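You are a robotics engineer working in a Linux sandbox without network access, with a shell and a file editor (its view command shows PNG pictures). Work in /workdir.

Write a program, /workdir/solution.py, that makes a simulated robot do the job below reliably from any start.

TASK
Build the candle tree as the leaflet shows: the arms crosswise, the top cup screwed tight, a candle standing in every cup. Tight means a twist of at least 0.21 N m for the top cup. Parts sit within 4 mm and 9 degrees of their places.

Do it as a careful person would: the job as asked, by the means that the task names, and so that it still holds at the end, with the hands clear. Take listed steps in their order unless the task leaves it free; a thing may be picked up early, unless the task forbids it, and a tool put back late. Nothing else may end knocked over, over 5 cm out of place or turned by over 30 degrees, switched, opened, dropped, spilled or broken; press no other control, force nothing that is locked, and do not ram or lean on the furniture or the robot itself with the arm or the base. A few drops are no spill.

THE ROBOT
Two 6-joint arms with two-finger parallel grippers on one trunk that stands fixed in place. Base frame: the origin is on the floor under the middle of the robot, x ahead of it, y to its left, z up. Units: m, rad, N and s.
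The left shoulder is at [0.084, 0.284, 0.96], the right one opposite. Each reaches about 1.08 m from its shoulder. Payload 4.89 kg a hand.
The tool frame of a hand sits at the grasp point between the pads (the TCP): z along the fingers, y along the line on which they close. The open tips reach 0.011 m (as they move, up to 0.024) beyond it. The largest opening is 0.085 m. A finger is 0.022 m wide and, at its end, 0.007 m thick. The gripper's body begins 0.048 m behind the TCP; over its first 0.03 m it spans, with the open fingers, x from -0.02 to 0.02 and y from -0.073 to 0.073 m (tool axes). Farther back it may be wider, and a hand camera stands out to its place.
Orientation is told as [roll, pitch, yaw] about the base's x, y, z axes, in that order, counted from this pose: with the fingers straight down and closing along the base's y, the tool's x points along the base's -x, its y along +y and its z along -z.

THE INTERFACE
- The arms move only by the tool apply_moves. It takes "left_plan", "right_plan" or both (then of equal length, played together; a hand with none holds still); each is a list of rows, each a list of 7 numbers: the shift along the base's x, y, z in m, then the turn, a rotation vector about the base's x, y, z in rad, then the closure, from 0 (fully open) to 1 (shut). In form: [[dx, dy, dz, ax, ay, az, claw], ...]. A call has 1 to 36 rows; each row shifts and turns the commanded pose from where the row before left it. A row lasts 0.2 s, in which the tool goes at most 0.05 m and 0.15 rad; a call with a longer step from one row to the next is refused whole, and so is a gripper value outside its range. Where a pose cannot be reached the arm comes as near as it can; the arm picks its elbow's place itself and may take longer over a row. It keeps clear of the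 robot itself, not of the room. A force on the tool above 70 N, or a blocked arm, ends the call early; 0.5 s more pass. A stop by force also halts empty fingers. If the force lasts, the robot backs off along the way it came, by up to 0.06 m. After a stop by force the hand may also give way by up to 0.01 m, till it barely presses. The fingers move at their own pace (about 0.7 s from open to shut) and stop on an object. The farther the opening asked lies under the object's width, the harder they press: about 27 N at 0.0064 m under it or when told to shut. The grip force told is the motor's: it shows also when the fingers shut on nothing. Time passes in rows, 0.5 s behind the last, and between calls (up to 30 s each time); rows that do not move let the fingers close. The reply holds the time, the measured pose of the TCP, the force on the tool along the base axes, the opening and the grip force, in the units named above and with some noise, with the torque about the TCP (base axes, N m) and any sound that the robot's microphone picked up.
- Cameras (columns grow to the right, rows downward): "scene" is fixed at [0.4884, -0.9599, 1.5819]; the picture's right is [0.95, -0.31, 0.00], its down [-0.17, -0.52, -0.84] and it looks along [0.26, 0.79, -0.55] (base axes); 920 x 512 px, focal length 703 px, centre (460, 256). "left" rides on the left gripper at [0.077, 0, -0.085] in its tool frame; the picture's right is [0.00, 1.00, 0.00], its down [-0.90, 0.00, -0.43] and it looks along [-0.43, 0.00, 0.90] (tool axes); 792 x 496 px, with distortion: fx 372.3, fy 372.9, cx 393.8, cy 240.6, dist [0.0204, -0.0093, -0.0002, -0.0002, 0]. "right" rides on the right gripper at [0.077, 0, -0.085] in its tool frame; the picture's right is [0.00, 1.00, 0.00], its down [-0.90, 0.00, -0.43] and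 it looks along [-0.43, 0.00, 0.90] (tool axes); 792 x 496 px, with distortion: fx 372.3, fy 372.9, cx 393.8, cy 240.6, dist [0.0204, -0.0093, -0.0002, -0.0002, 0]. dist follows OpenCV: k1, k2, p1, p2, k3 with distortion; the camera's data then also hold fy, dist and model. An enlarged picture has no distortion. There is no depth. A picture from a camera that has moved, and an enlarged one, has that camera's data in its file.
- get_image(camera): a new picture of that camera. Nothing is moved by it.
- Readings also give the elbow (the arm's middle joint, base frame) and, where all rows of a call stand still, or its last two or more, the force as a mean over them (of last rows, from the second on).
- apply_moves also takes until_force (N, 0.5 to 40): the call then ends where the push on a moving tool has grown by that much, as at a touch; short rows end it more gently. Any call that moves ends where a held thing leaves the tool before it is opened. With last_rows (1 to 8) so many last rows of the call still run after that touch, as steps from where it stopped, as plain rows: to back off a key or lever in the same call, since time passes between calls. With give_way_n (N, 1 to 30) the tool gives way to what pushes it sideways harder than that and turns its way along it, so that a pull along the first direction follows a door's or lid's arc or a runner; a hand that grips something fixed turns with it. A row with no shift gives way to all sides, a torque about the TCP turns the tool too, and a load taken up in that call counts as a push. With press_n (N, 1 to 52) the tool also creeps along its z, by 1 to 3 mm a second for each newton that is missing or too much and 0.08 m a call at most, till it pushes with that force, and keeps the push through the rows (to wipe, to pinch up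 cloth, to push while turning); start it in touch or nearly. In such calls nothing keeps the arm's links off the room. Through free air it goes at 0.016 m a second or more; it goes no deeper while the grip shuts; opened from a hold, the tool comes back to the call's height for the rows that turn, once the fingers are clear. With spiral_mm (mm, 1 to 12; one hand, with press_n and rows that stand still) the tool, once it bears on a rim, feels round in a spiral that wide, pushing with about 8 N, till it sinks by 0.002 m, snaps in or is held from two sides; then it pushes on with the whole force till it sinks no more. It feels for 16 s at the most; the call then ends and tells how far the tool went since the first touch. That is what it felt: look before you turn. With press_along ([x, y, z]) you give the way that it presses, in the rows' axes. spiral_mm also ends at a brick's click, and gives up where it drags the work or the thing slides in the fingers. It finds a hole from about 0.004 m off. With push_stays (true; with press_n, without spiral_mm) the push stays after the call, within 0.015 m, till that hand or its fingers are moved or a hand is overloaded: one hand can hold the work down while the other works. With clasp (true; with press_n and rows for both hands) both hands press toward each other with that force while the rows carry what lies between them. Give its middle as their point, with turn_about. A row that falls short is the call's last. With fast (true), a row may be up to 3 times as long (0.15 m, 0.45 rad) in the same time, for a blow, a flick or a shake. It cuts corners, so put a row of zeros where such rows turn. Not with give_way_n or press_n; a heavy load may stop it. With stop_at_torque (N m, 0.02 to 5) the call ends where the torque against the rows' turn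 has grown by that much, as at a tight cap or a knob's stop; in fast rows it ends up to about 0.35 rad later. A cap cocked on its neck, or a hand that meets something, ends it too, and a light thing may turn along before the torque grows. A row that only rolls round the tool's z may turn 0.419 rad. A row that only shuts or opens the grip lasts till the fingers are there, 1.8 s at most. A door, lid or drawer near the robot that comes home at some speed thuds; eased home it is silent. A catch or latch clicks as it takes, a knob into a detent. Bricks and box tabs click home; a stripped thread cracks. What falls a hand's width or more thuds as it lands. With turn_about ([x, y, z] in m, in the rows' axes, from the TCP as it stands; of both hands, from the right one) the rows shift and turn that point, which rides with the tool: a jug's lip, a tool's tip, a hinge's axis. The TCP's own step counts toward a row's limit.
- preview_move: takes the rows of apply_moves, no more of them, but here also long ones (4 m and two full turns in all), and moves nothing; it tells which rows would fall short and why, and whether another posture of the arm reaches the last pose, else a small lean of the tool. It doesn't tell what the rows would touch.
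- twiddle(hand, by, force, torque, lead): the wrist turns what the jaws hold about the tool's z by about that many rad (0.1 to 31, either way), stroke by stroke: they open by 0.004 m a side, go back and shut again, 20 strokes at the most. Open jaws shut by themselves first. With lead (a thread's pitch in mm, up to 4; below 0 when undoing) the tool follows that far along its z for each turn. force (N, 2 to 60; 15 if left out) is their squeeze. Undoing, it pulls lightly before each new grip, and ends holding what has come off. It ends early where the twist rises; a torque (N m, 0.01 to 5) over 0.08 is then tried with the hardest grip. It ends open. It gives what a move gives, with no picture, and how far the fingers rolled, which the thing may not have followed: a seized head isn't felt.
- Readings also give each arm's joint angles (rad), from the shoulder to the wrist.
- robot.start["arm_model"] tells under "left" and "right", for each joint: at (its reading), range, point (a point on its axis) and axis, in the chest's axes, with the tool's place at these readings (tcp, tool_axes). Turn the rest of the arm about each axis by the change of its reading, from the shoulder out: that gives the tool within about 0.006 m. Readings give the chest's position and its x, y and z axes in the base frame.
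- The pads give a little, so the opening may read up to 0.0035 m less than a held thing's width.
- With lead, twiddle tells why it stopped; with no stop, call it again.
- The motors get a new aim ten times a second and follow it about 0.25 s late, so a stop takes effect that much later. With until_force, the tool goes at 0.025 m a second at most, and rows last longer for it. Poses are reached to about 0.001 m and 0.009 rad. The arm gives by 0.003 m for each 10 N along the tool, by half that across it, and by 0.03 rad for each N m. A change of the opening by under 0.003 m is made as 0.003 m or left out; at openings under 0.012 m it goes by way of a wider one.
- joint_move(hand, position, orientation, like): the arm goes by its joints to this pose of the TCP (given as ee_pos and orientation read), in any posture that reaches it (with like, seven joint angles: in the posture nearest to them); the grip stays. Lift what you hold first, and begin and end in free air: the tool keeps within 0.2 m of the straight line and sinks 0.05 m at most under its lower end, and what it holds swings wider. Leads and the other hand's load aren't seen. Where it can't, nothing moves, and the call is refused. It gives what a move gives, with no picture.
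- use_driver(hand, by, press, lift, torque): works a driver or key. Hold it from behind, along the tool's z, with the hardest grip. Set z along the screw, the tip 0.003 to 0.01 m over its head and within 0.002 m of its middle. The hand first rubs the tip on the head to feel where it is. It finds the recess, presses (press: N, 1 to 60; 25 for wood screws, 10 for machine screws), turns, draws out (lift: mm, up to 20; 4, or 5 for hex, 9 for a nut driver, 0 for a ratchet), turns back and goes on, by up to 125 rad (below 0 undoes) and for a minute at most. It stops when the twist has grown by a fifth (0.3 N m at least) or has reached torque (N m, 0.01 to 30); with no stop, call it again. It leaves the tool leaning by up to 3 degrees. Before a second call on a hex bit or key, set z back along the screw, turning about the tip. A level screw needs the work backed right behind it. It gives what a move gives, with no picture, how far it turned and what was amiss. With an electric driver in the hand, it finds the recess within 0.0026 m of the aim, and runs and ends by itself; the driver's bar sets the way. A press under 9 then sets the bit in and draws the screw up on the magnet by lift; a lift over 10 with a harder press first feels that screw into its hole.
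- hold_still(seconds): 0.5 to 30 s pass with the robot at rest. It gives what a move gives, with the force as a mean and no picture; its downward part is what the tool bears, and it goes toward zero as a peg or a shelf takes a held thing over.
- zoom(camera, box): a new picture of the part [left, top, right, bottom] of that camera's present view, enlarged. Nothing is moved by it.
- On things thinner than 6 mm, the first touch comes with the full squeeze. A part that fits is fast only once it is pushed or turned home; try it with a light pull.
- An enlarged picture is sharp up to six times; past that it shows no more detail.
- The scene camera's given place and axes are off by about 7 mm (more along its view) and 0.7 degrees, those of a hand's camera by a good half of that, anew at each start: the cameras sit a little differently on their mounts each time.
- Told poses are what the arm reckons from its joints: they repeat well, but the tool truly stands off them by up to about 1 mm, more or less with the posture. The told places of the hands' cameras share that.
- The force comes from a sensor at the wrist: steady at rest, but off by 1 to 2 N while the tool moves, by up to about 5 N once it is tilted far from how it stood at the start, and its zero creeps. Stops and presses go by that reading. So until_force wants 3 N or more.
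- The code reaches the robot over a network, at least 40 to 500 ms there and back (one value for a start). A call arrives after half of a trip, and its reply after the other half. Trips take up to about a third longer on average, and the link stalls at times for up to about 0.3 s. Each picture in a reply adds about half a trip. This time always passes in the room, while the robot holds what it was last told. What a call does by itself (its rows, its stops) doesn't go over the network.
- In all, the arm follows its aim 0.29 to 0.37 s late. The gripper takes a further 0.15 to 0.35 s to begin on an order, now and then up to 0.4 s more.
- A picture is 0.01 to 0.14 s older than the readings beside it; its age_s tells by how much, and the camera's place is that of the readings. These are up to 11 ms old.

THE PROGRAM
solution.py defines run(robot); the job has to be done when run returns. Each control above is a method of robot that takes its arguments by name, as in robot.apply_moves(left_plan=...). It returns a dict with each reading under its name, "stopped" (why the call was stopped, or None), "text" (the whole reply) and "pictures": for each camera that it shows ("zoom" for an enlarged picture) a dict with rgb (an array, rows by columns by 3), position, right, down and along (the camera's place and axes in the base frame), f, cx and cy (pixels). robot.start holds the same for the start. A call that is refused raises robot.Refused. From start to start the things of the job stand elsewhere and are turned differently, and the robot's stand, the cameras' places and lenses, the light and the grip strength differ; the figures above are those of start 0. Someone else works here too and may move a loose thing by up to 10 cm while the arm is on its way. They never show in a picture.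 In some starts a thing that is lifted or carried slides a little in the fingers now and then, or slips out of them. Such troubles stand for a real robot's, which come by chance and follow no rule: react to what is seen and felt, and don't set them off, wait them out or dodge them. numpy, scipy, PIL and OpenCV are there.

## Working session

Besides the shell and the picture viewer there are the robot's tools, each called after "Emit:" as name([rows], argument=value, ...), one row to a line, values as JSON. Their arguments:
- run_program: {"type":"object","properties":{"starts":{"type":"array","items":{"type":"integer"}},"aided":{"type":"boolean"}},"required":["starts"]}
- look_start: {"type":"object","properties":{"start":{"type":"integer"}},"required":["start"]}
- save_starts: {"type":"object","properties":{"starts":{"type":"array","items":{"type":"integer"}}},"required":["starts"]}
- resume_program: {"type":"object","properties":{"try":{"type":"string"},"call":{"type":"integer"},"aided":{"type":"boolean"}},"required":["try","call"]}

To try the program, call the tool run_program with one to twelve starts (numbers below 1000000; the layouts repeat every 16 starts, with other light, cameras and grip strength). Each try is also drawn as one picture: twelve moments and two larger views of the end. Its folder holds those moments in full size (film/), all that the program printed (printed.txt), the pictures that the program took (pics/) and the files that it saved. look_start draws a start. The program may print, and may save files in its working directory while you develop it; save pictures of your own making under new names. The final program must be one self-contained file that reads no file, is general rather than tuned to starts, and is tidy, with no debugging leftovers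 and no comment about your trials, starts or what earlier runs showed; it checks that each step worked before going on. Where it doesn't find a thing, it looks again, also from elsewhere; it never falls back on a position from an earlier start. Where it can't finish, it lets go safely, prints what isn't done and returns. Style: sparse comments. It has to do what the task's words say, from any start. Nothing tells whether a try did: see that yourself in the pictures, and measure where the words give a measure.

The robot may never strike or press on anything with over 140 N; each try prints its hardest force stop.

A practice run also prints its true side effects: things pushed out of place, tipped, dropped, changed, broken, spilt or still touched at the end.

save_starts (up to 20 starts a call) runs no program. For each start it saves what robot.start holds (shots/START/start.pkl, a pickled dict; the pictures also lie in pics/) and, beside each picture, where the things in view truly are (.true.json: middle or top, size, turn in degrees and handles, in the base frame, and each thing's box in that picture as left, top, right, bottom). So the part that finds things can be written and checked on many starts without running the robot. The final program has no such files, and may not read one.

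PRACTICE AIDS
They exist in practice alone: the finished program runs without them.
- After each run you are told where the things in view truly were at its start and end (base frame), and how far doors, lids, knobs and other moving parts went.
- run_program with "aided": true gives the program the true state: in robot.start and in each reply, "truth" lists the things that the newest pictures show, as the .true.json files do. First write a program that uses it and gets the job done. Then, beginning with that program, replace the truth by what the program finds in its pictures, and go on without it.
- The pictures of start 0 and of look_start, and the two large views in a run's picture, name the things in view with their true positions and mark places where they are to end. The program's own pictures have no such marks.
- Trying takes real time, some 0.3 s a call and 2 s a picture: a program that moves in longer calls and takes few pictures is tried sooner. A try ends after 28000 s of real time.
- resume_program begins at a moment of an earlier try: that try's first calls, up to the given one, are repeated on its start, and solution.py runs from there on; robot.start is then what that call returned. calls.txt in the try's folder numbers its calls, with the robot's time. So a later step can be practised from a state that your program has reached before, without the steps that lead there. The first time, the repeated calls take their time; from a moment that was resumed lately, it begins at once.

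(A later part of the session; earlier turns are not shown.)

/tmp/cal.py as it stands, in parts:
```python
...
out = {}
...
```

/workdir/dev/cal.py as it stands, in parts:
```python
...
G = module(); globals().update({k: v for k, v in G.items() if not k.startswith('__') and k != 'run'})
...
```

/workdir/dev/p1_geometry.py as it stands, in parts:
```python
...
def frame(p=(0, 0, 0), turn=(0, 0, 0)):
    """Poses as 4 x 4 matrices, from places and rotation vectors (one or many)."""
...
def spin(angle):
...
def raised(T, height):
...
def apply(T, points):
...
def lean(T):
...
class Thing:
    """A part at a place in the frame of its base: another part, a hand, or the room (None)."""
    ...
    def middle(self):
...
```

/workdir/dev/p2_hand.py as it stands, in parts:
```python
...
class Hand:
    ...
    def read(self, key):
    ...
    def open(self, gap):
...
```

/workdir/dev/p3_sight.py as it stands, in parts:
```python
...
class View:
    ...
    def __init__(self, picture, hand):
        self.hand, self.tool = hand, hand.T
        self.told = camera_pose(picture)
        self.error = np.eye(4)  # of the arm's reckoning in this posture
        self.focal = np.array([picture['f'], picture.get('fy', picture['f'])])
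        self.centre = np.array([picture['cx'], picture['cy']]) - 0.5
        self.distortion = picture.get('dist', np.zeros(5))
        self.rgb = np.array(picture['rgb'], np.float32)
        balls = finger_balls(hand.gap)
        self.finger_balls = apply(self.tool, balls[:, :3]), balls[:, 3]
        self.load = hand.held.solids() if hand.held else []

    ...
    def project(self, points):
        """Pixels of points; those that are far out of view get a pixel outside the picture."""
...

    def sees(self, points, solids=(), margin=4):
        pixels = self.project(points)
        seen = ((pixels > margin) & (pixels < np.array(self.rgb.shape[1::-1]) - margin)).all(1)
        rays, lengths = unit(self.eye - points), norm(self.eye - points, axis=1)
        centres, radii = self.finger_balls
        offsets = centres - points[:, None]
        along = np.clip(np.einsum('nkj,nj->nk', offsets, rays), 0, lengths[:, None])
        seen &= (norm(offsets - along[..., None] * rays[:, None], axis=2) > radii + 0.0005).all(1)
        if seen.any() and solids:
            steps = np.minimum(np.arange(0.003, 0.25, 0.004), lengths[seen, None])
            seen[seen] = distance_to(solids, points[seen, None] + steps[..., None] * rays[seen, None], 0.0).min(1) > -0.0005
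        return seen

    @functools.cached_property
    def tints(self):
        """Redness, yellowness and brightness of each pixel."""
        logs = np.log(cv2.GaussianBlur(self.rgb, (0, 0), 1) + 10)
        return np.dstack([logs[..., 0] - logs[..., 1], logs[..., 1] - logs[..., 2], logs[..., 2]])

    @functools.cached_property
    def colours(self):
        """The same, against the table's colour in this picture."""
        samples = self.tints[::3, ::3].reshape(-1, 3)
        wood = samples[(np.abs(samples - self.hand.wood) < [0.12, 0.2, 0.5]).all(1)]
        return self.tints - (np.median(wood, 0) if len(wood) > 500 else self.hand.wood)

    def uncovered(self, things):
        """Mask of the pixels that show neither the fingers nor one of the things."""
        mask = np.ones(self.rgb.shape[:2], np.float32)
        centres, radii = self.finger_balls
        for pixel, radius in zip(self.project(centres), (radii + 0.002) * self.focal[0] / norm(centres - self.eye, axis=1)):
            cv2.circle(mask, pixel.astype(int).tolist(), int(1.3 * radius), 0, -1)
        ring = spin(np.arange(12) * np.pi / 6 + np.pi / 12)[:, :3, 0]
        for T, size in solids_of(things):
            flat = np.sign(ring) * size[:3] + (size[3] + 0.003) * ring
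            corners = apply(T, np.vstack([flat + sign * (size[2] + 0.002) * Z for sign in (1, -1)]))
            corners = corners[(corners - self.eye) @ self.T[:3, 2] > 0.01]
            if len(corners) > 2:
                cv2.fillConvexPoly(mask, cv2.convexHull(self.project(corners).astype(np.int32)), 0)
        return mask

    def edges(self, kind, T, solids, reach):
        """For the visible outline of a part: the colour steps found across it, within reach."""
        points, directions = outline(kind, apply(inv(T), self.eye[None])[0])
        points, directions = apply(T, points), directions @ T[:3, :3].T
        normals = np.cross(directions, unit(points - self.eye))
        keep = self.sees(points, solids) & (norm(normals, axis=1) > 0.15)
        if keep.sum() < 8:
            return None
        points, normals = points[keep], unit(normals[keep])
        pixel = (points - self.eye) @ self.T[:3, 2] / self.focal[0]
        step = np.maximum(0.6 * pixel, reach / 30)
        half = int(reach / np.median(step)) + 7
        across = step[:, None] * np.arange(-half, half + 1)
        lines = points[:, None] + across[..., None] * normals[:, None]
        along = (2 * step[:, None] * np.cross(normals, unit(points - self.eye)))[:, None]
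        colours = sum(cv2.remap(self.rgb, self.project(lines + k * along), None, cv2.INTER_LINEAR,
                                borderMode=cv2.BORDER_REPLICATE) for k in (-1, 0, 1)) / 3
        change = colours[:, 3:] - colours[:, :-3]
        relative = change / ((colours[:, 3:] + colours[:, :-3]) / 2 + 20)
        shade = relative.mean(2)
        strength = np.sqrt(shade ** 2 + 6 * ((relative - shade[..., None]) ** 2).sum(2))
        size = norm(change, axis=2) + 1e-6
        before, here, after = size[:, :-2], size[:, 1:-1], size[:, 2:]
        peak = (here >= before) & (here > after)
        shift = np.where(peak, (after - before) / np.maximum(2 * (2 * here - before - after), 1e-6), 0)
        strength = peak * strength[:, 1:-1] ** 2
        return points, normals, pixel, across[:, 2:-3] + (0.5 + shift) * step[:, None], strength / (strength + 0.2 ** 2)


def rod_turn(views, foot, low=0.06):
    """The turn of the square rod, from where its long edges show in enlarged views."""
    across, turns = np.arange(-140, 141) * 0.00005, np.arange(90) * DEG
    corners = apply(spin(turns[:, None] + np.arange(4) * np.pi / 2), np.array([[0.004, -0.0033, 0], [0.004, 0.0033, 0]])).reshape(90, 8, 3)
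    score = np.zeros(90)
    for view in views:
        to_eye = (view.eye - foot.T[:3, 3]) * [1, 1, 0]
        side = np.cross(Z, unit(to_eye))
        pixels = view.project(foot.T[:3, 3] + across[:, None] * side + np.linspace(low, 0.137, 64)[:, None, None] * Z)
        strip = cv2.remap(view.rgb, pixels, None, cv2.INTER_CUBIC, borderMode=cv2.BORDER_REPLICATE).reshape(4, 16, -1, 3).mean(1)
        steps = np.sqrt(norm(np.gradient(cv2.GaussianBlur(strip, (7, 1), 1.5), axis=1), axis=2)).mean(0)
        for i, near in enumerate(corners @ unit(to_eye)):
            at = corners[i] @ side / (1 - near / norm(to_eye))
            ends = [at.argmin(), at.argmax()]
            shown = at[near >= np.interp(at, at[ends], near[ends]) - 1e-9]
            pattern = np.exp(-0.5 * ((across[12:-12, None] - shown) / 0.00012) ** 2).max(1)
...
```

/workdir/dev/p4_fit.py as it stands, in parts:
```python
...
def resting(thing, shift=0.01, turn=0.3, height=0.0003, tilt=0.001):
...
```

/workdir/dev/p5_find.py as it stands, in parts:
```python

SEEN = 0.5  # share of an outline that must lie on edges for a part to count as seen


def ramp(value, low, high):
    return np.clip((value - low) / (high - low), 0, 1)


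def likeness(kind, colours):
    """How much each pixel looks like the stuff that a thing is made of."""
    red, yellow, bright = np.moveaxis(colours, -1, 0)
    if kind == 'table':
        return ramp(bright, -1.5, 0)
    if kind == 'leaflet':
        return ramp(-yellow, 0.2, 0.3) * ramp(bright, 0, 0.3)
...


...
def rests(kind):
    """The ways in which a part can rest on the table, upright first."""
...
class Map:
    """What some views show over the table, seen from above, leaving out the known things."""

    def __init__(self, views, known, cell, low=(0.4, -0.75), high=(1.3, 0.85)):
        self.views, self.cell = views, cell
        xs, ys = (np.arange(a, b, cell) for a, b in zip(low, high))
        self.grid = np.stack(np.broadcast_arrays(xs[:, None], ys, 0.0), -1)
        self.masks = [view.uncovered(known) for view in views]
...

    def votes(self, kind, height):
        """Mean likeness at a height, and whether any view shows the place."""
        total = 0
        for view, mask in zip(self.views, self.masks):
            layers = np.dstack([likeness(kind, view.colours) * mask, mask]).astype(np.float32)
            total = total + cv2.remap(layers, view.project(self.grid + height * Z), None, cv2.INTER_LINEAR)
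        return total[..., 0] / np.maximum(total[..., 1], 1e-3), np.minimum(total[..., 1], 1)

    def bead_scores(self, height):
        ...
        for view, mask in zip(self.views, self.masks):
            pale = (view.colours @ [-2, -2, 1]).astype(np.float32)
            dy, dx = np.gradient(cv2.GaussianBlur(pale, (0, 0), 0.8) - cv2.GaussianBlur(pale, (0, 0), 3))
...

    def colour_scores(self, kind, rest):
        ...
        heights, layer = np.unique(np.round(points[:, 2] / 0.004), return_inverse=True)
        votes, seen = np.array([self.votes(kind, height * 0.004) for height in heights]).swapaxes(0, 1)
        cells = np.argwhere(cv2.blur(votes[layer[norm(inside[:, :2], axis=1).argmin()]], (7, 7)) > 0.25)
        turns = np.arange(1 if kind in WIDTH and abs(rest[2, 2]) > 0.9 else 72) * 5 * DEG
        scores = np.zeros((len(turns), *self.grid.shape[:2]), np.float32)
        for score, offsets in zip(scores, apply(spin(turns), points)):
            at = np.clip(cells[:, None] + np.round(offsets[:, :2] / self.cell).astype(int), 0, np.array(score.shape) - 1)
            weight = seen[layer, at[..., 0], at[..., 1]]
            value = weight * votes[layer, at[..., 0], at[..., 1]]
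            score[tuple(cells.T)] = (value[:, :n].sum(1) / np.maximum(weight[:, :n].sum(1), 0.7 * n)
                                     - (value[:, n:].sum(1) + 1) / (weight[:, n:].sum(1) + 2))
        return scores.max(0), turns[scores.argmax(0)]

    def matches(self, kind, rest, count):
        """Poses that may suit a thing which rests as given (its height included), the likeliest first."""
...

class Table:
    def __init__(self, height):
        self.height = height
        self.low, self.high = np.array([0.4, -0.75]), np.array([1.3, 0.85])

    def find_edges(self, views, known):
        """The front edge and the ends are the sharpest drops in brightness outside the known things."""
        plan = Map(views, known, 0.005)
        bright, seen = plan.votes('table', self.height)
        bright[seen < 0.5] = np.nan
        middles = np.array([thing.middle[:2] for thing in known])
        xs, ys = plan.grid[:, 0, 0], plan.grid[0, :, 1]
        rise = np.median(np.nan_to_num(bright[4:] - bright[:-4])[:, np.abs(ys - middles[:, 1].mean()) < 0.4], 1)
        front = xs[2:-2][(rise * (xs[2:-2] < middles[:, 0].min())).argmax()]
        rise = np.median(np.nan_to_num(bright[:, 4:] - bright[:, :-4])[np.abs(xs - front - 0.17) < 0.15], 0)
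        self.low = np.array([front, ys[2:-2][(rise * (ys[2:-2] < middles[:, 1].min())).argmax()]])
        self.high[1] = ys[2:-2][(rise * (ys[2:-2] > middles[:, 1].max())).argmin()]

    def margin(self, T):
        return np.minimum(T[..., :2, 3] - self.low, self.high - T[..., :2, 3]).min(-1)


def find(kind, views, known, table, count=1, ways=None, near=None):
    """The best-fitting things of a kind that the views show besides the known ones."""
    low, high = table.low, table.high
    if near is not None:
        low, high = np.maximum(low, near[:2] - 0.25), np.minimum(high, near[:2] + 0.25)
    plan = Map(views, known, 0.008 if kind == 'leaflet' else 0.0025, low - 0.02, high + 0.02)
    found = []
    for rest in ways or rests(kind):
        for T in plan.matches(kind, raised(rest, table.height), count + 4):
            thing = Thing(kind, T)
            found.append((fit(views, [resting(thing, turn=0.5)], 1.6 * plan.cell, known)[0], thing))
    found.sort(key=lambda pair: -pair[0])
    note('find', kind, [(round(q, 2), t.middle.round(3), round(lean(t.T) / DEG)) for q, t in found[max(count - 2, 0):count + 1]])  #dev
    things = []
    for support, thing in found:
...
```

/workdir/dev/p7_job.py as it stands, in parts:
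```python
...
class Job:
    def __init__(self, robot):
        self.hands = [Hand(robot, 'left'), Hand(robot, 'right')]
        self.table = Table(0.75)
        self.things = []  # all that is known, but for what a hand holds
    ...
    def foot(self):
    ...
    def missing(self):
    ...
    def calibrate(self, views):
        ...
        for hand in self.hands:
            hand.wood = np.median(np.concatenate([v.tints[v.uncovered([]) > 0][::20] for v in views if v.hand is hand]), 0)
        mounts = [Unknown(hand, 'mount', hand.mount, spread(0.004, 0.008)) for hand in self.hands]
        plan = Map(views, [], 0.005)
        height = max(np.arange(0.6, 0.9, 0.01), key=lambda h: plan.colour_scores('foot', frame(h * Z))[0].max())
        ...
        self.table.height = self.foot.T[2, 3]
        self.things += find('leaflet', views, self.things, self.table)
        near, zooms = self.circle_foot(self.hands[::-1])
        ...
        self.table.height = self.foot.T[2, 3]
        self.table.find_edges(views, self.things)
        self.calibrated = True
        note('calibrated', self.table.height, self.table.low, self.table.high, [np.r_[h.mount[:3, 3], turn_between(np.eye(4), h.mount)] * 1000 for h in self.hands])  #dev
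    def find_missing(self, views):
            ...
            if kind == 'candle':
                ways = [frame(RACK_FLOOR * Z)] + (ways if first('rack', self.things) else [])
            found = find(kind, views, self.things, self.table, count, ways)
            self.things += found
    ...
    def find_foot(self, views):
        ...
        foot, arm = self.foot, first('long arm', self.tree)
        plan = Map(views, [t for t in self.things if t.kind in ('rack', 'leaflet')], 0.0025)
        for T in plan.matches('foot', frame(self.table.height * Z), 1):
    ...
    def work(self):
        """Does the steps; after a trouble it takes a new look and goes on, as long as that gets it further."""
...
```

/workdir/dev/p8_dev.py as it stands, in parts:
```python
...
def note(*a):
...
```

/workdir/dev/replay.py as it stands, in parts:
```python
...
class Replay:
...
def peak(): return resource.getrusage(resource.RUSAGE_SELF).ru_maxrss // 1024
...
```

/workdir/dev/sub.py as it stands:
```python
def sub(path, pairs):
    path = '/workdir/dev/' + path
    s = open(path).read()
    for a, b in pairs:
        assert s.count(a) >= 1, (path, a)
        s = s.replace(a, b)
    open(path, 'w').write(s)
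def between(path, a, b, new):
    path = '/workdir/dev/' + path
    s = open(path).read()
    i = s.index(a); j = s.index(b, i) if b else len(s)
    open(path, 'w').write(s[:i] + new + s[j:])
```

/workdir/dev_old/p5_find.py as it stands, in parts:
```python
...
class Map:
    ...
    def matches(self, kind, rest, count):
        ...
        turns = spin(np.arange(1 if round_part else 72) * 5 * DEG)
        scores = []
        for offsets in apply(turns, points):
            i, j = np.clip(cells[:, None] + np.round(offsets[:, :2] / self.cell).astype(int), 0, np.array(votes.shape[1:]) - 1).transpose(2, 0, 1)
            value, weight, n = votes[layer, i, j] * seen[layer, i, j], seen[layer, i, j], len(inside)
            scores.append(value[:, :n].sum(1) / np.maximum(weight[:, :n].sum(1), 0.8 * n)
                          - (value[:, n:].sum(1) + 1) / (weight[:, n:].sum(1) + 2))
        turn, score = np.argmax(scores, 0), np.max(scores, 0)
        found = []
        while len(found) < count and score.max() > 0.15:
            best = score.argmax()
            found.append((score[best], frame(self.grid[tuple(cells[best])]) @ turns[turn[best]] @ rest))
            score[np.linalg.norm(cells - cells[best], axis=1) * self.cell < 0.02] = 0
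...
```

```bash
cd /workdir && cat > /tmp/e1.py <<'E'
exec(open('dev/sub.py').read())
sub('p3_sight.py', [
("self.rgb = np.array(picture['rgb'], np.float32)", "self.rgb = np.array(picture['rgb'], np.uint8)"),
('''    @functools.cached_property
    def tints(self):
        """Redness, yellowness and brightness of each pixel."""
        logs = np.log(cv2.GaussianBlur(self.rgb, (0, 0), 1) + 10)
''', '''    def tints(self):
        """Redness, yellowness and brightness of each pixel."""
        logs = np.log(cv2.GaussianBlur(np.float32(self.rgb), (0, 0), 1) + 10)
'''),
('''        samples = self.tints[::3, ::3].reshape(-1, 3)
''', '''        tints = self.tints()
        samples = tints[::3, ::3].reshape(-1, 3)
'''),
("return self.tints - (np.median(wood, 0) if len(wood) > 500 else self.hand.wood)", "return np.float16(tints - (np.median(wood, 0) if len(wood) > 500 else self.hand.wood))"),
('''        mask = np.ones(self.rgb.shape[:2], np.float32)''', '''        mask = np.ones(self.rgb.shape[:2], np.uint8)'''),
('''        colours = sum(cv2.remap(self.rgb, self.project(lines + k * along), None, cv2.INTER_LINEAR,
                                borderMode=cv2.BORDER_REPLICATE) for k in (-1, 0, 1)) / 3
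''', '''        colours = sum(self.sample(lines + k * along) for k in (-1, 0, 1)) / 3
'''),
('''    def sees(self''', '''    def sample(self, points, how=cv2.INTER_LINEAR):
        return np.float32(cv2.remap(self.rgb, self.project(points), None, how, borderMode=cv2.BORDER_REPLICATE))

    def sees(self'''),
('''        pixels = view.project(foot.T[:3, 3] + across[:, None] * side + np.linspace(low, 0.137, 64)[:, None, None] * Z)
        strip = cv2.remap(view.rgb, pixels, None, cv2.INTER_CUBIC, borderMode=cv2.BORDER_REPLICATE).reshape(4, 16, -1, 3).mean(1)
''', '''        points = foot.T[:3, 3] + across[:, None] * side + np.linspace(0.06, 0.137, 64)[:, None, None] * Z
        strip = view.sample(points, cv2.INTER_CUBIC).reshape(4, 16, -1, 3).mean(1)
'''),
("def rod_turn(views, foot, low=0.06):", "def rod_turn(views, foot):"),
])
sub('p5_find.py', [
("SEEN = 0.5  # share of an outline that must lie on edges for a part to count as seen", "SEEN, FOUND = 0.5, 0.6  # share of its outline that must lie on edges: for a part where it is expected, and elsewhere"),
('''    red, yellow, bright = np.moveaxis(colours, -1, 0)
    if kind == 'table':
        return ramp(bright, -1.5, 0)
''', '''    red, yellow, bright = np.moveaxis(np.float32(colours), -1, 0)
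'''),
('''    def __init__(self, views, known, cell, low=(0.4, -0.75), high=(1.3, 0.85)):
        self.views, self.cell = views, cell
        xs, ys = (np.arange(a, b, cell) for a, b in zip(low, high))
''', '''    def __init__(self, views, known, table, cell):
        self.views, self.cell = views, cell
        xs, ys = (np.arange(low - 0.01, high + 0.01, cell) for low, high in zip(table.low, table.high))
'''),
('''    def votes(self, kind, height):
        """Mean likeness at a height, and whether any view shows the place."""
        total = 0
        for view, mask in zip(self.views, self.masks):
            layers = np.dstack([likeness(kind, view.colours) * mask, mask]).astype(np.float32)
            total = total + cv2.remap(layers, view.project(self.grid + height * Z), None, cv2.INTER_LINEAR)
        return total[..., 0] / np.maximum(total[..., 1], 1e-3), np.minimum(total[..., 1], 1)
''', '''    def votes(self, kind, heights):
        """Mean likeness at some heights, and whether any view shows the place."""
        total = np.zeros((len(heights), *self.grid.shape[:2], 2), np.float32)
        for view, mask in zip(self.views, self.masks):
            layers = np.dstack([likeness(kind, view.colours) * mask, mask])
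            for level, height in zip(total, heights):
                level += cv2.remap(layers, view.project(self.grid + height * Z), None, cv2.INTER_LINEAR)
        return total[..., 0] / np.maximum(total[..., 1], 1e-3), np.minimum(total[..., 1], 1)

    def slopes(self, height):
        """Mean rise in brightness along x and along y."""
        total = 0
        for view, mask in zip(self.views, self.masks):
            bright = np.where(mask, view.colours @ np.float32([1 / 3, 2 / 3, 1]), np.nan)
            slope = np.gradient(cv2.remap(bright, view.project(self.grid + height * Z), None, cv2.INTER_LINEAR, borderValue=np.nan))
            total = total + np.array([np.nan_to_num(slope), np.isfinite(slope)])
        return total[0] / np.maximum(total[1], 1)
'''),
("pale = (view.colours @ [-2, -2, 1]).astype(np.float32)", "pale = view.colours @ np.float32([-2, -2, 1])"),
("votes, seen = np.array([self.votes(kind, height * 0.004) for height in heights]).swapaxes(0, 1)", "votes, seen = self.votes(kind, heights * 0.004)"),
('''        scores = np.zeros((len(turns), *self.grid.shape[:2]), np.float32)
        for score, offsets in zip(scores, apply(spin(turns), points)):
            at = np.clip(cells[:, None] + np.round(offsets[:, :2] / self.cell).astype(int), 0, np.array(score.shape) - 1)
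            weight = seen[layer, at[..., 0], at[..., 1]]
            value = weight * votes[layer, at[..., 0], at[..., 1]]
            score[tuple(cells.T)] = (value[:, :n].sum(1) / np.maximum(weight[:, :n].sum(1), 0.7 * n)
                                     - (value[:, n:].sum(1) + 1) / (weight[:, n:].sum(1) + 2))
        return scores.max(0), turns[scores.argmax(0)]
''', '''        scores = []
        for offsets in apply(spin(turns), points):
            at = np.clip(cells[:, None] + np.round(offsets[:, :2] / self.cell).astype(int), 0, np.array(votes.shape[1:]) - 1)
            weight = seen[layer, at[..., 0], at[..., 1]]
            value = weight * votes[layer, at[..., 0], at[..., 1]]
            scores.append(value[:, :n].sum(1) / np.maximum(weight[:, :n].sum(1), 0.7 * n)
                          - (value[:, n:].sum(1) + 1) / (weight[:, n:].sum(1) + 2))
        best = np.zeros((2, *votes.shape[1:]))
        best[:, cells[:, 0], cells[:, 1]] = np.max(scores, 0), turns[np.argmax(scores, 0)]
        return best
'''),
])
between('p5_find.py', 'class Table:', None, '''class Table:
    def __init__(self):
        self.height = 0.75
        self.low, self.high = np.array([0.4, -0.8]), np.array([1.3, 0.9])

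    def find_edges(self, views, foot):
        """The front edge and the ends are the sharpest drops in brightness around the foot."""
        plan = Map(views, [foot], Table(), 0.005)
        xs, ys = plan.grid[:, 0, 0], plan.grid[0, :, 1]
        along_x, along_y = plan.slopes(self.height)
        front = xs[(np.median(along_x[:, np.abs(ys) < 0.45], 1) * (xs < foot.T[0, 3] - 0.02)).argmax()]
        rise = np.median(along_y[np.abs(xs - front - 0.2) < 0.15], 0)
        self.low = np.array([front, ys[(rise * (ys < foot.T[1, 3])).argmax()]])
        self.high[1] = ys[(rise * (ys > foot.T[1, 3])).argmin()]

    def margin(self, T):
        return np.minimum(T[..., :2, 3] - self.low, self.high - T[..., :2, 3]).min(-1)


def find(kind, views, known, table, ways, count=1):
    """The best-fitting things of a kind that the views show besides the known ones."""
    plan = Map(views, known, table, 0.008 if kind == 'leaflet' else 0.0025)
    found = []
    for rest in ways:
        for T in plan.matches(kind, raised(rest, table.height), 2 * count + 3):
            thing = Thing(kind, T)
            rack = [Thing('rack', frame([*T[:2, 3], table.height]))] * (rest is IN_RACK)
            found.append((fit(views, [resting(thing, turn=0.5)], 1.6 * plan.cell, known + rack)[0], thing))
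    found.sort(key=lambda pair: -pair[0])
    things = []
    for support, thing in found:
        if support > (0.4 if kind == 'leaflet' else FOUND) and all(norm(thing.middle - other.middle) > 0.018 for other in things):
            things.append(thing)
    note('find', kind, [(round(q, 2), t.middle.round(3), round(lean(t.T) / DEG)) for q, t in found if t in things[max(count - 2, 0):count]], 'rest', [(round(q, 2), t.middle.round(3), round(lean(t.T) / DEG), any(norm(t.middle - o.middle) < 0.018 for o in things[:count])) for q, t in found if t not in things[:count] and all(norm(t.middle - o.middle) > 0.018 or abs(lean(t.T) - lean(o.T)) > 1 for o in things[:count])][:2])  #dev
    return things[:count]
''')
sub('p5_find.py', [("\n\n\ndef ramp(", "\nIN_RACK = frame(RACK_FLOOR * Z)\n\n\ndef ramp(")])
sub('p7_job.py', [
("Table(0.75)", "Table()"),
("v.tints[v.uncovered([]) > 0]", "v.tints()[v.uncovered([]) > 0]"),
("Map(views, [], 0.005)", "Map(views, [], Table(), 0.005)"),
("self.things += find('leaflet', views, self.things, self.table)", "self.table.find_edges(views, self.foot)\n        self.things += find('leaflet', views, self.things, self.table, rests('leaflet'))"),
("        self.table.find_edges(views, self.things)\n", ""),
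("ways = [frame(RACK_FLOOR * Z)] + (", "ways = [IN_RACK] + ("),
("self.table, count, ways)", "self.table, ways, count)"),
("if t.kind in ('rack', 'leaflet')], 0.0025)", "if t.kind in ('rack', 'leaflet')], self.table, 0.0025)"),
])
E
python /tmp/e1.py; cat > /tmp/t4.py <<'E'
exec(open('/workdir/dev/cal.py').read())
for run in sys.argv[1:]:
    t0=time.process_time(); out=[]
    G['note']=lambda *a: out.append(a)
    rob = Replay(run); job = Job(rob)
    def stop(): raise Got
    job.site_foot = stop
    try: job.work()
    except Got: pass
    except End as e: print('END', e)
    print('==', run, 'cpu', round(time.process_time()-t0), 'peak', peak(), job.table.height.round(4), job.table.low, job.table.high, 'missing', job.missing())
    for a in out:
        if a[0]=='find': print('  ', a[1], [(q,l) for q,p,l in a[2]], '|', [(q,l,'same') if s else (q,l,p[:2]) for q,p,l,s in a[4]])
E
python /tmp/t4.py runs/014_start{16,17,18,19,20,21} > /tmp/a.txt 2>&1 & python /tmp/t4.py runs/014_start{22,23,24,26,28,29} > /tmp/b.txt 2>&1; wait; cat /tmp/a.txt /tmp/b.txt | sed 's/array//g'
```

```text
== runs/014_start16 cpu 35 peak 201 0.7403 [ 0.63 -0.53] [1.3  0.67] missing {}
   leaflet [(0.73, 0)] | [(0.63, 0, ([1.166, 0.064])), (0.51, 0, ([1.166, 0.091]))]
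   long arm [(0.8, 0)] | [(0.48, 0, ([0.746, 0.381])), (0.46, 0, ([0.742, 0.423]))]
   medium arm [(0.76, 0)] | [(0.53, 90, 'same'), (0.49, 180, 'same')]
   short arm [(0.73, 0)] | [(0.49, 180, 'same'), (0.47, 90, 'same')]
   candle [(0.73, 0), (0.73, 0)] | [(0.39, 0, ([ 0.867, -0.289])), (0.36, 0, ([ 0.895, -0.205]))]
   top cup [(0.75, 0)] | [(0.63, 180, 'same'), (0.42, 0, ([1.088, 0.684]))]
   bead [(0.74, 0), (0.72, 0)] | [(0.65, 90, 'same'), (0.64, 90, 'same')]
== runs/014_start17 cpu 26 peak 222 0.7388 [ 0.585 -0.48 ] [1.3  0.72] missing {}
   leaflet [(0.67, 0)] | [(0.48, 0, ([1.132, 0.232])), (0.26, 0, ([1.29 , 0.175]))]
   long arm [(0.77, 0)] | [(0.47, 0, ([0.818, 0.457])), (0.4, 180, 'same')]
   medium arm [(0.76, 0)] | [(0.43, 90, 'same'), (0.39, 90, ([0.814, 0.433]))]
   short arm [(0.64, 0)] | [(0.49, 180, 'same'), (0.49, 90, ([ 1.185, -0.479]))]
   candle [(0.7, 0), (0.68, 0)] | [(0.36, 0, ([ 0.87 , -0.134])), (0.35, 0, ([ 0.847, -0.209]))]
   top cup [(0.74, 0)] | [(0.6, 180, 'same'), (0.47, 90, 'same')]
   bead [(0.74, 0), (0.72, 0)] | [(0.63, 90, 'same'), (0.62, 90, 'same')]
== runs/014_start18 cpu 26 peak 236 0.7386 [ 0.58 -0.48] [1.3  0.72] missing {}
   leaflet [(0.72, 0)] | [(0.54, 0, ([1.163, 0.124])), (0.54, 0, ([ 1.137, -0.004]))]
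   long arm [(0.8, 0)] | [(0.61, 180, 'same'), (0.58, 180, ([0.651, 0.402]))]
   medium arm [(0.8, 0)] | [(0.4, 90, 'same'), (0.39, 180, 'same')]
   short arm [(0.77, 0)] | [(0.53, 90, ([1.036, 0.708])), (0.51, 90, ([0.948, 0.53 ]))]
   candle [(0.75, 0), (0.7, 0)] | [(0.36, 0, ([ 0.798, -0.221])), (0.21, 0, ([1.276, 0.708]))]
   top cup [(0.74, 0)] | [(0.62, 180, 'same'), (0.51, 90, 'same')]
   bead [(0.74, 0), (0.71, 0)] | [(0.67, 90, 'same'), (0.64, 90, 'same')]
== runs/014_start19 cpu 28 peak 243 0.7403 [ 0.58 -0.53] [1.3  0.67] missing {}
   leaflet [(0.72, 0)] | [(0.57, 0, ([1.187, 0.109])), (0.54, 0, ([ 1.184, -0.019]))]
   long arm [(0.77, 0)] | [(0.46, 180, 'same'), (0.43, 90, 'same')]
   medium arm [(0.79, 0)] | [(0.49, 180, 'same'), (0.45, 180, ([0.675, 0.358]))]
   short arm [(0.78, 0)] | [(0.59, 90, ([1.011, 0.662])), (0.55, 90, ([1.035, 0.662]))]
   candle [(0.72, 0), (0.7, 0)] | [(0.32, 0, ([ 0.874, -0.178])), (0.16, 0, ([1.191, 0.674]))]
   top cup [(0.76, 0)] | [(0.59, 180, 'same'), (0.48, 90, ([1.077, 0.679]))]
   bead [(0.74, 0), (0.72, 0)] | [(0.68, 90, 'same'), (0.67, 90, 'same')]
== runs/014_start20 cpu 28 peak 243 0.7407 [ 0.58 -0.53] [1.3  0.67] missing {}
   leaflet [(0.69, 0)] | [(0.53, 0, ([1.106, 0.014])), (0.52, 0, ([1.099, 0.072]))]
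   long arm [(0.76, 0)] | [(0.43, 180, 'same'), (0.39, 180, ([0.649, 0.234]))]
   medium arm [(0.76, 0)] | [(0.39, 0, ([0.968, 0.361])), (0.39, 180, 'same')]
   short arm [(0.71, 0)] | [(0.47, 90, ([ 1.11 , -0.523])), (0.44, 90, 'same')]
   candle [(0.7, 0), (0.7, 0)] | [(0.27, 0, ([ 0.88, -0.2 ])), (0.17, 0, ([1.188, 0.658]))]
   top cup [(0.7, 0)] | [(0.61, 180, 'same'), (0.5, 180, 'same')]
   bead [(0.74, 0), (0.66, 0)] | [(0.64, 90, 'same'), (0.64, 90, 'same')]
== runs/014_start21 cpu 27 peak 243 0.7399 [ 0.63  -0.435] [1.3  0.77] missing {}
   leaflet [(0.53, 0)] | [(0.47, 0, ([1.204, 0.29 ])), (0.22, 0, ([1.189, 0.116]))]
   long arm [(0.69, 0)] | [(0.47, 180, 'same'), (0.4, 0, ([0.729, 0.502]))]
   medium arm [(0.72, 0)] | [(0.43, 0, ([0.928, 0.135])), (0.43, 180, ([0.819, 0.384]))]
   short arm [(0.69, 0)] | [(0.47, 180, 'same'), (0.43, 90, 'same')]
   candle [(0.7, 0), (0.7, 0)] | [(0.41, 0, ([ 0.922, -0.135])), (0.37, 0, ([ 0.921, -0.194]))]
   top cup [(0.66, 0)] | [(0.56, 180, 'same'), (0.45, 90, 'same')]
   bead [(0.66, 0), (0.64, 0)] | [(0.6, 90, 'same'), (0.59, 90, 'same')]
END (34, 'apply_moves')
== runs/014_start22 cpu 35 peak 207 0.7386 [ 0.58 -0.58] [1.3  0.62] missing {'candle': 1}
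   leaflet [(0.76, 0)] | [(0.64, 0, ([1.186, 0.033])), (0.35, 0, ([1.289, 0.098]))]
   long arm [(0.75, 0)] | [(0.49, 0, ([0.862, 0.268])), (0.45, 180, 'same')]
   medium arm [(0.73, 0)] | [(0.42, 180, 'same'), (0.41, 0, ([0.842, 0.223]))]
   short arm [(0.72, 0)] | [(0.55, 90, ([1.116, 0.614])), (0.49, 90, ([1.071, 0.614]))]
   candle [(0.7, 0)] | [(0.51, 0, ([ 0.806, -0.37 ])), (0.43, 0, ([ 0.799, -0.348]))]
   top cup [(0.72, 0)] | [(0.62, 180, 'same'), (0.49, 90, 'same')]
   bead [(0.74, 0), (0.66, 0)] | [(0.63, 90, 'same'), (0.63, 90, 'same')]
== runs/014_start23 cpu 27 peak 216 0.7409 [ 0.63 -0.48] [1.3  0.72] missing {}
   leaflet [(0.73, 0)] | [(0.59, 0, ([1.206, 0.053])), (0.55, 0, ([1.223, 0.205]))]
   long arm [(0.76, 0)] | [(0.48, 0, ([0.798, 0.516])), (0.44, 0, ([0.678, 0.387]))]
   medium arm [(0.75, 0)] | [(0.47, 180, 'same'), (0.43, 0, ([0.793, 0.472]))]
   short arm [(0.73, 0)] | [(0.47, 90, ([ 1.273, -0.477])), (0.43, 180, 'same')]
   candle [(0.72, 0), (0.72, 0)] | [(0.37, 0, ([ 0.87 , -0.243])), (0.36, 0, ([1.202, 0.686]))]
   top cup [(0.74, 0)] | [(0.62, 180, 'same'), (0.46, 90, 'same')]
   bead [(0.74, 0), (0.63, 0)] | [(0.64, 90, 'same'), (0.63, 90, 'same')]
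== runs/014_start24 cpu 27 peak 237 0.7393 [ 0.58 -0.53] [1.3   0.665] missing {}
   leaflet [(0.75, 0)] | [(0.59, 0, ([1.135, 0.093])), (0.27, 0, ([1.228, 0.207]))]
   long arm [(0.76, 0)] | [(0.51, 180, 'same'), (0.43, 180, ([0.67 , 0.246]))]
   medium arm [(0.74, 0)] | [(0.45, 180, 'same'), (0.4, 180, ([0.699, 0.47 ]))]
   short arm [(0.75, 0)] | [(0.43, 180, 'same'), (0.43, 180, 'same')]
   candle [(0.73, 0), (0.73, 0)] | [(0.34, 0, ([ 0.868, -0.237]))]
   top cup [(0.79, 0)] | [(0.6, 180, 'same'), (0.39, 90, 'same')]
   bead [(0.75, 0), (0.74, 0)] | [(0.66, 90, 'same'), (0.66, 90, 'same')]
== runs/014_start26 cpu 29 peak 249 0.7393 [ 0.58 -0.63] [1.3  0.57] missing {}
   leaflet [(0.76, 0)] | [(0.54, 0, ([1.113, 0.063])), (0.5, 0, ([ 1.115, -0.03 ]))]
   long arm [(0.76, 0)] | [(0.53, 0, ([0.943, 0.219])), (0.42, 180, ([0.684, 0.324]))]
   medium arm [(0.79, 0)] | [(0.52, 180, 'same'), (0.45, 90, 'same')]
   short arm [(0.75, 0)] | [(0.5, 180, 'same'), (0.46, 90, 'same')]
   candle [(0.71, 0), (0.69, 0)] | [(0.39, 0, ([ 0.87, -0.28])), (0.38, 0, ([ 0.795, -0.33 ]))]
   top cup [(0.73, 0)] | [(0.63, 180, 'same'), (0.47, 90, 'same')]
   bead [(0.74, 0), (0.73, 0)] | [(0.63, 90, 'same'), (0.63, 90, 'same')]
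Trouble: the foot has moved
== runs/014_start28 cpu 29 peak 280 0.739 [ 0.58  -0.535] [1.3  0.67] missing {}
   leaflet [(0.71, 0)] | [(0.65, 0, ([1.143, 0.042])), (0.6, 0, ([1.145, 0.082]))]
   leaflet [(0.68, 0)] | [(0.58, 0, ([1.145, 0.082])), (0.25, 0, ([ 1.289, -0.098]))]
   long arm [(0.75, 0)] | [(0.48, 180, 'same'), (0.45, 90, 'same')]
   medium arm [(0.72, 0)] | [(0.46, 180, 'same'), (0.41, 0, ([0.896, 0.331]))]
   short arm [(0.72, 0)] | [(0.43, 90, 'same'), (0.4, 180, 'same')]
   candle [(0.72, 0), (0.67, 0)] | [(0.25, 0, ([ 0.87, -0.18]))]
   top cup [(0.68, 0)] | [(0.59, 180, 'same'), (0.45, 90, 'same')]
   bead [(0.7, 0), (0.7, 0)] | [(0.64, 90, 'same'), (0.64, 90, 'same')]
== runs/014_start29 cpu 30 peak 280 0.7407 [ 0.585 -0.63 ] [1.3   0.575] missing {}
   leaflet [(0.68, 0)] | [(0.58, 0, ([1.178, 0.075])), (0.51, 0, ([ 1.171, -0.019]))]
   long arm [(0.73, 0)] | [(0.42, 180, 'same'), (0.4, 0, ([0.719, 0.165]))]
   medium arm [(0.68, 0)] | [(0.48, 90, 'same'), (0.4, 180, 'same')]
   short arm [(0.72, 0)] | [(0.53, 90, ([1.106, 0.568])), (0.53, 90, ([1.13 , 0.568]))]
   candle [(0.73, 0), (0.72, 0)] | [(0.33, 0, ([ 0.873, -0.335])), (0.28, 0, ([ 0.878, -0.395]))]
   top cup [(0.69, 0)] | [(0.55, 180, 'same'), (0.42, 90, 'same')]
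   bead [(0.69, 0), (0.66, 0)] | [(0.6, 90, 'same'), (0.6, 90, 'same')]
```

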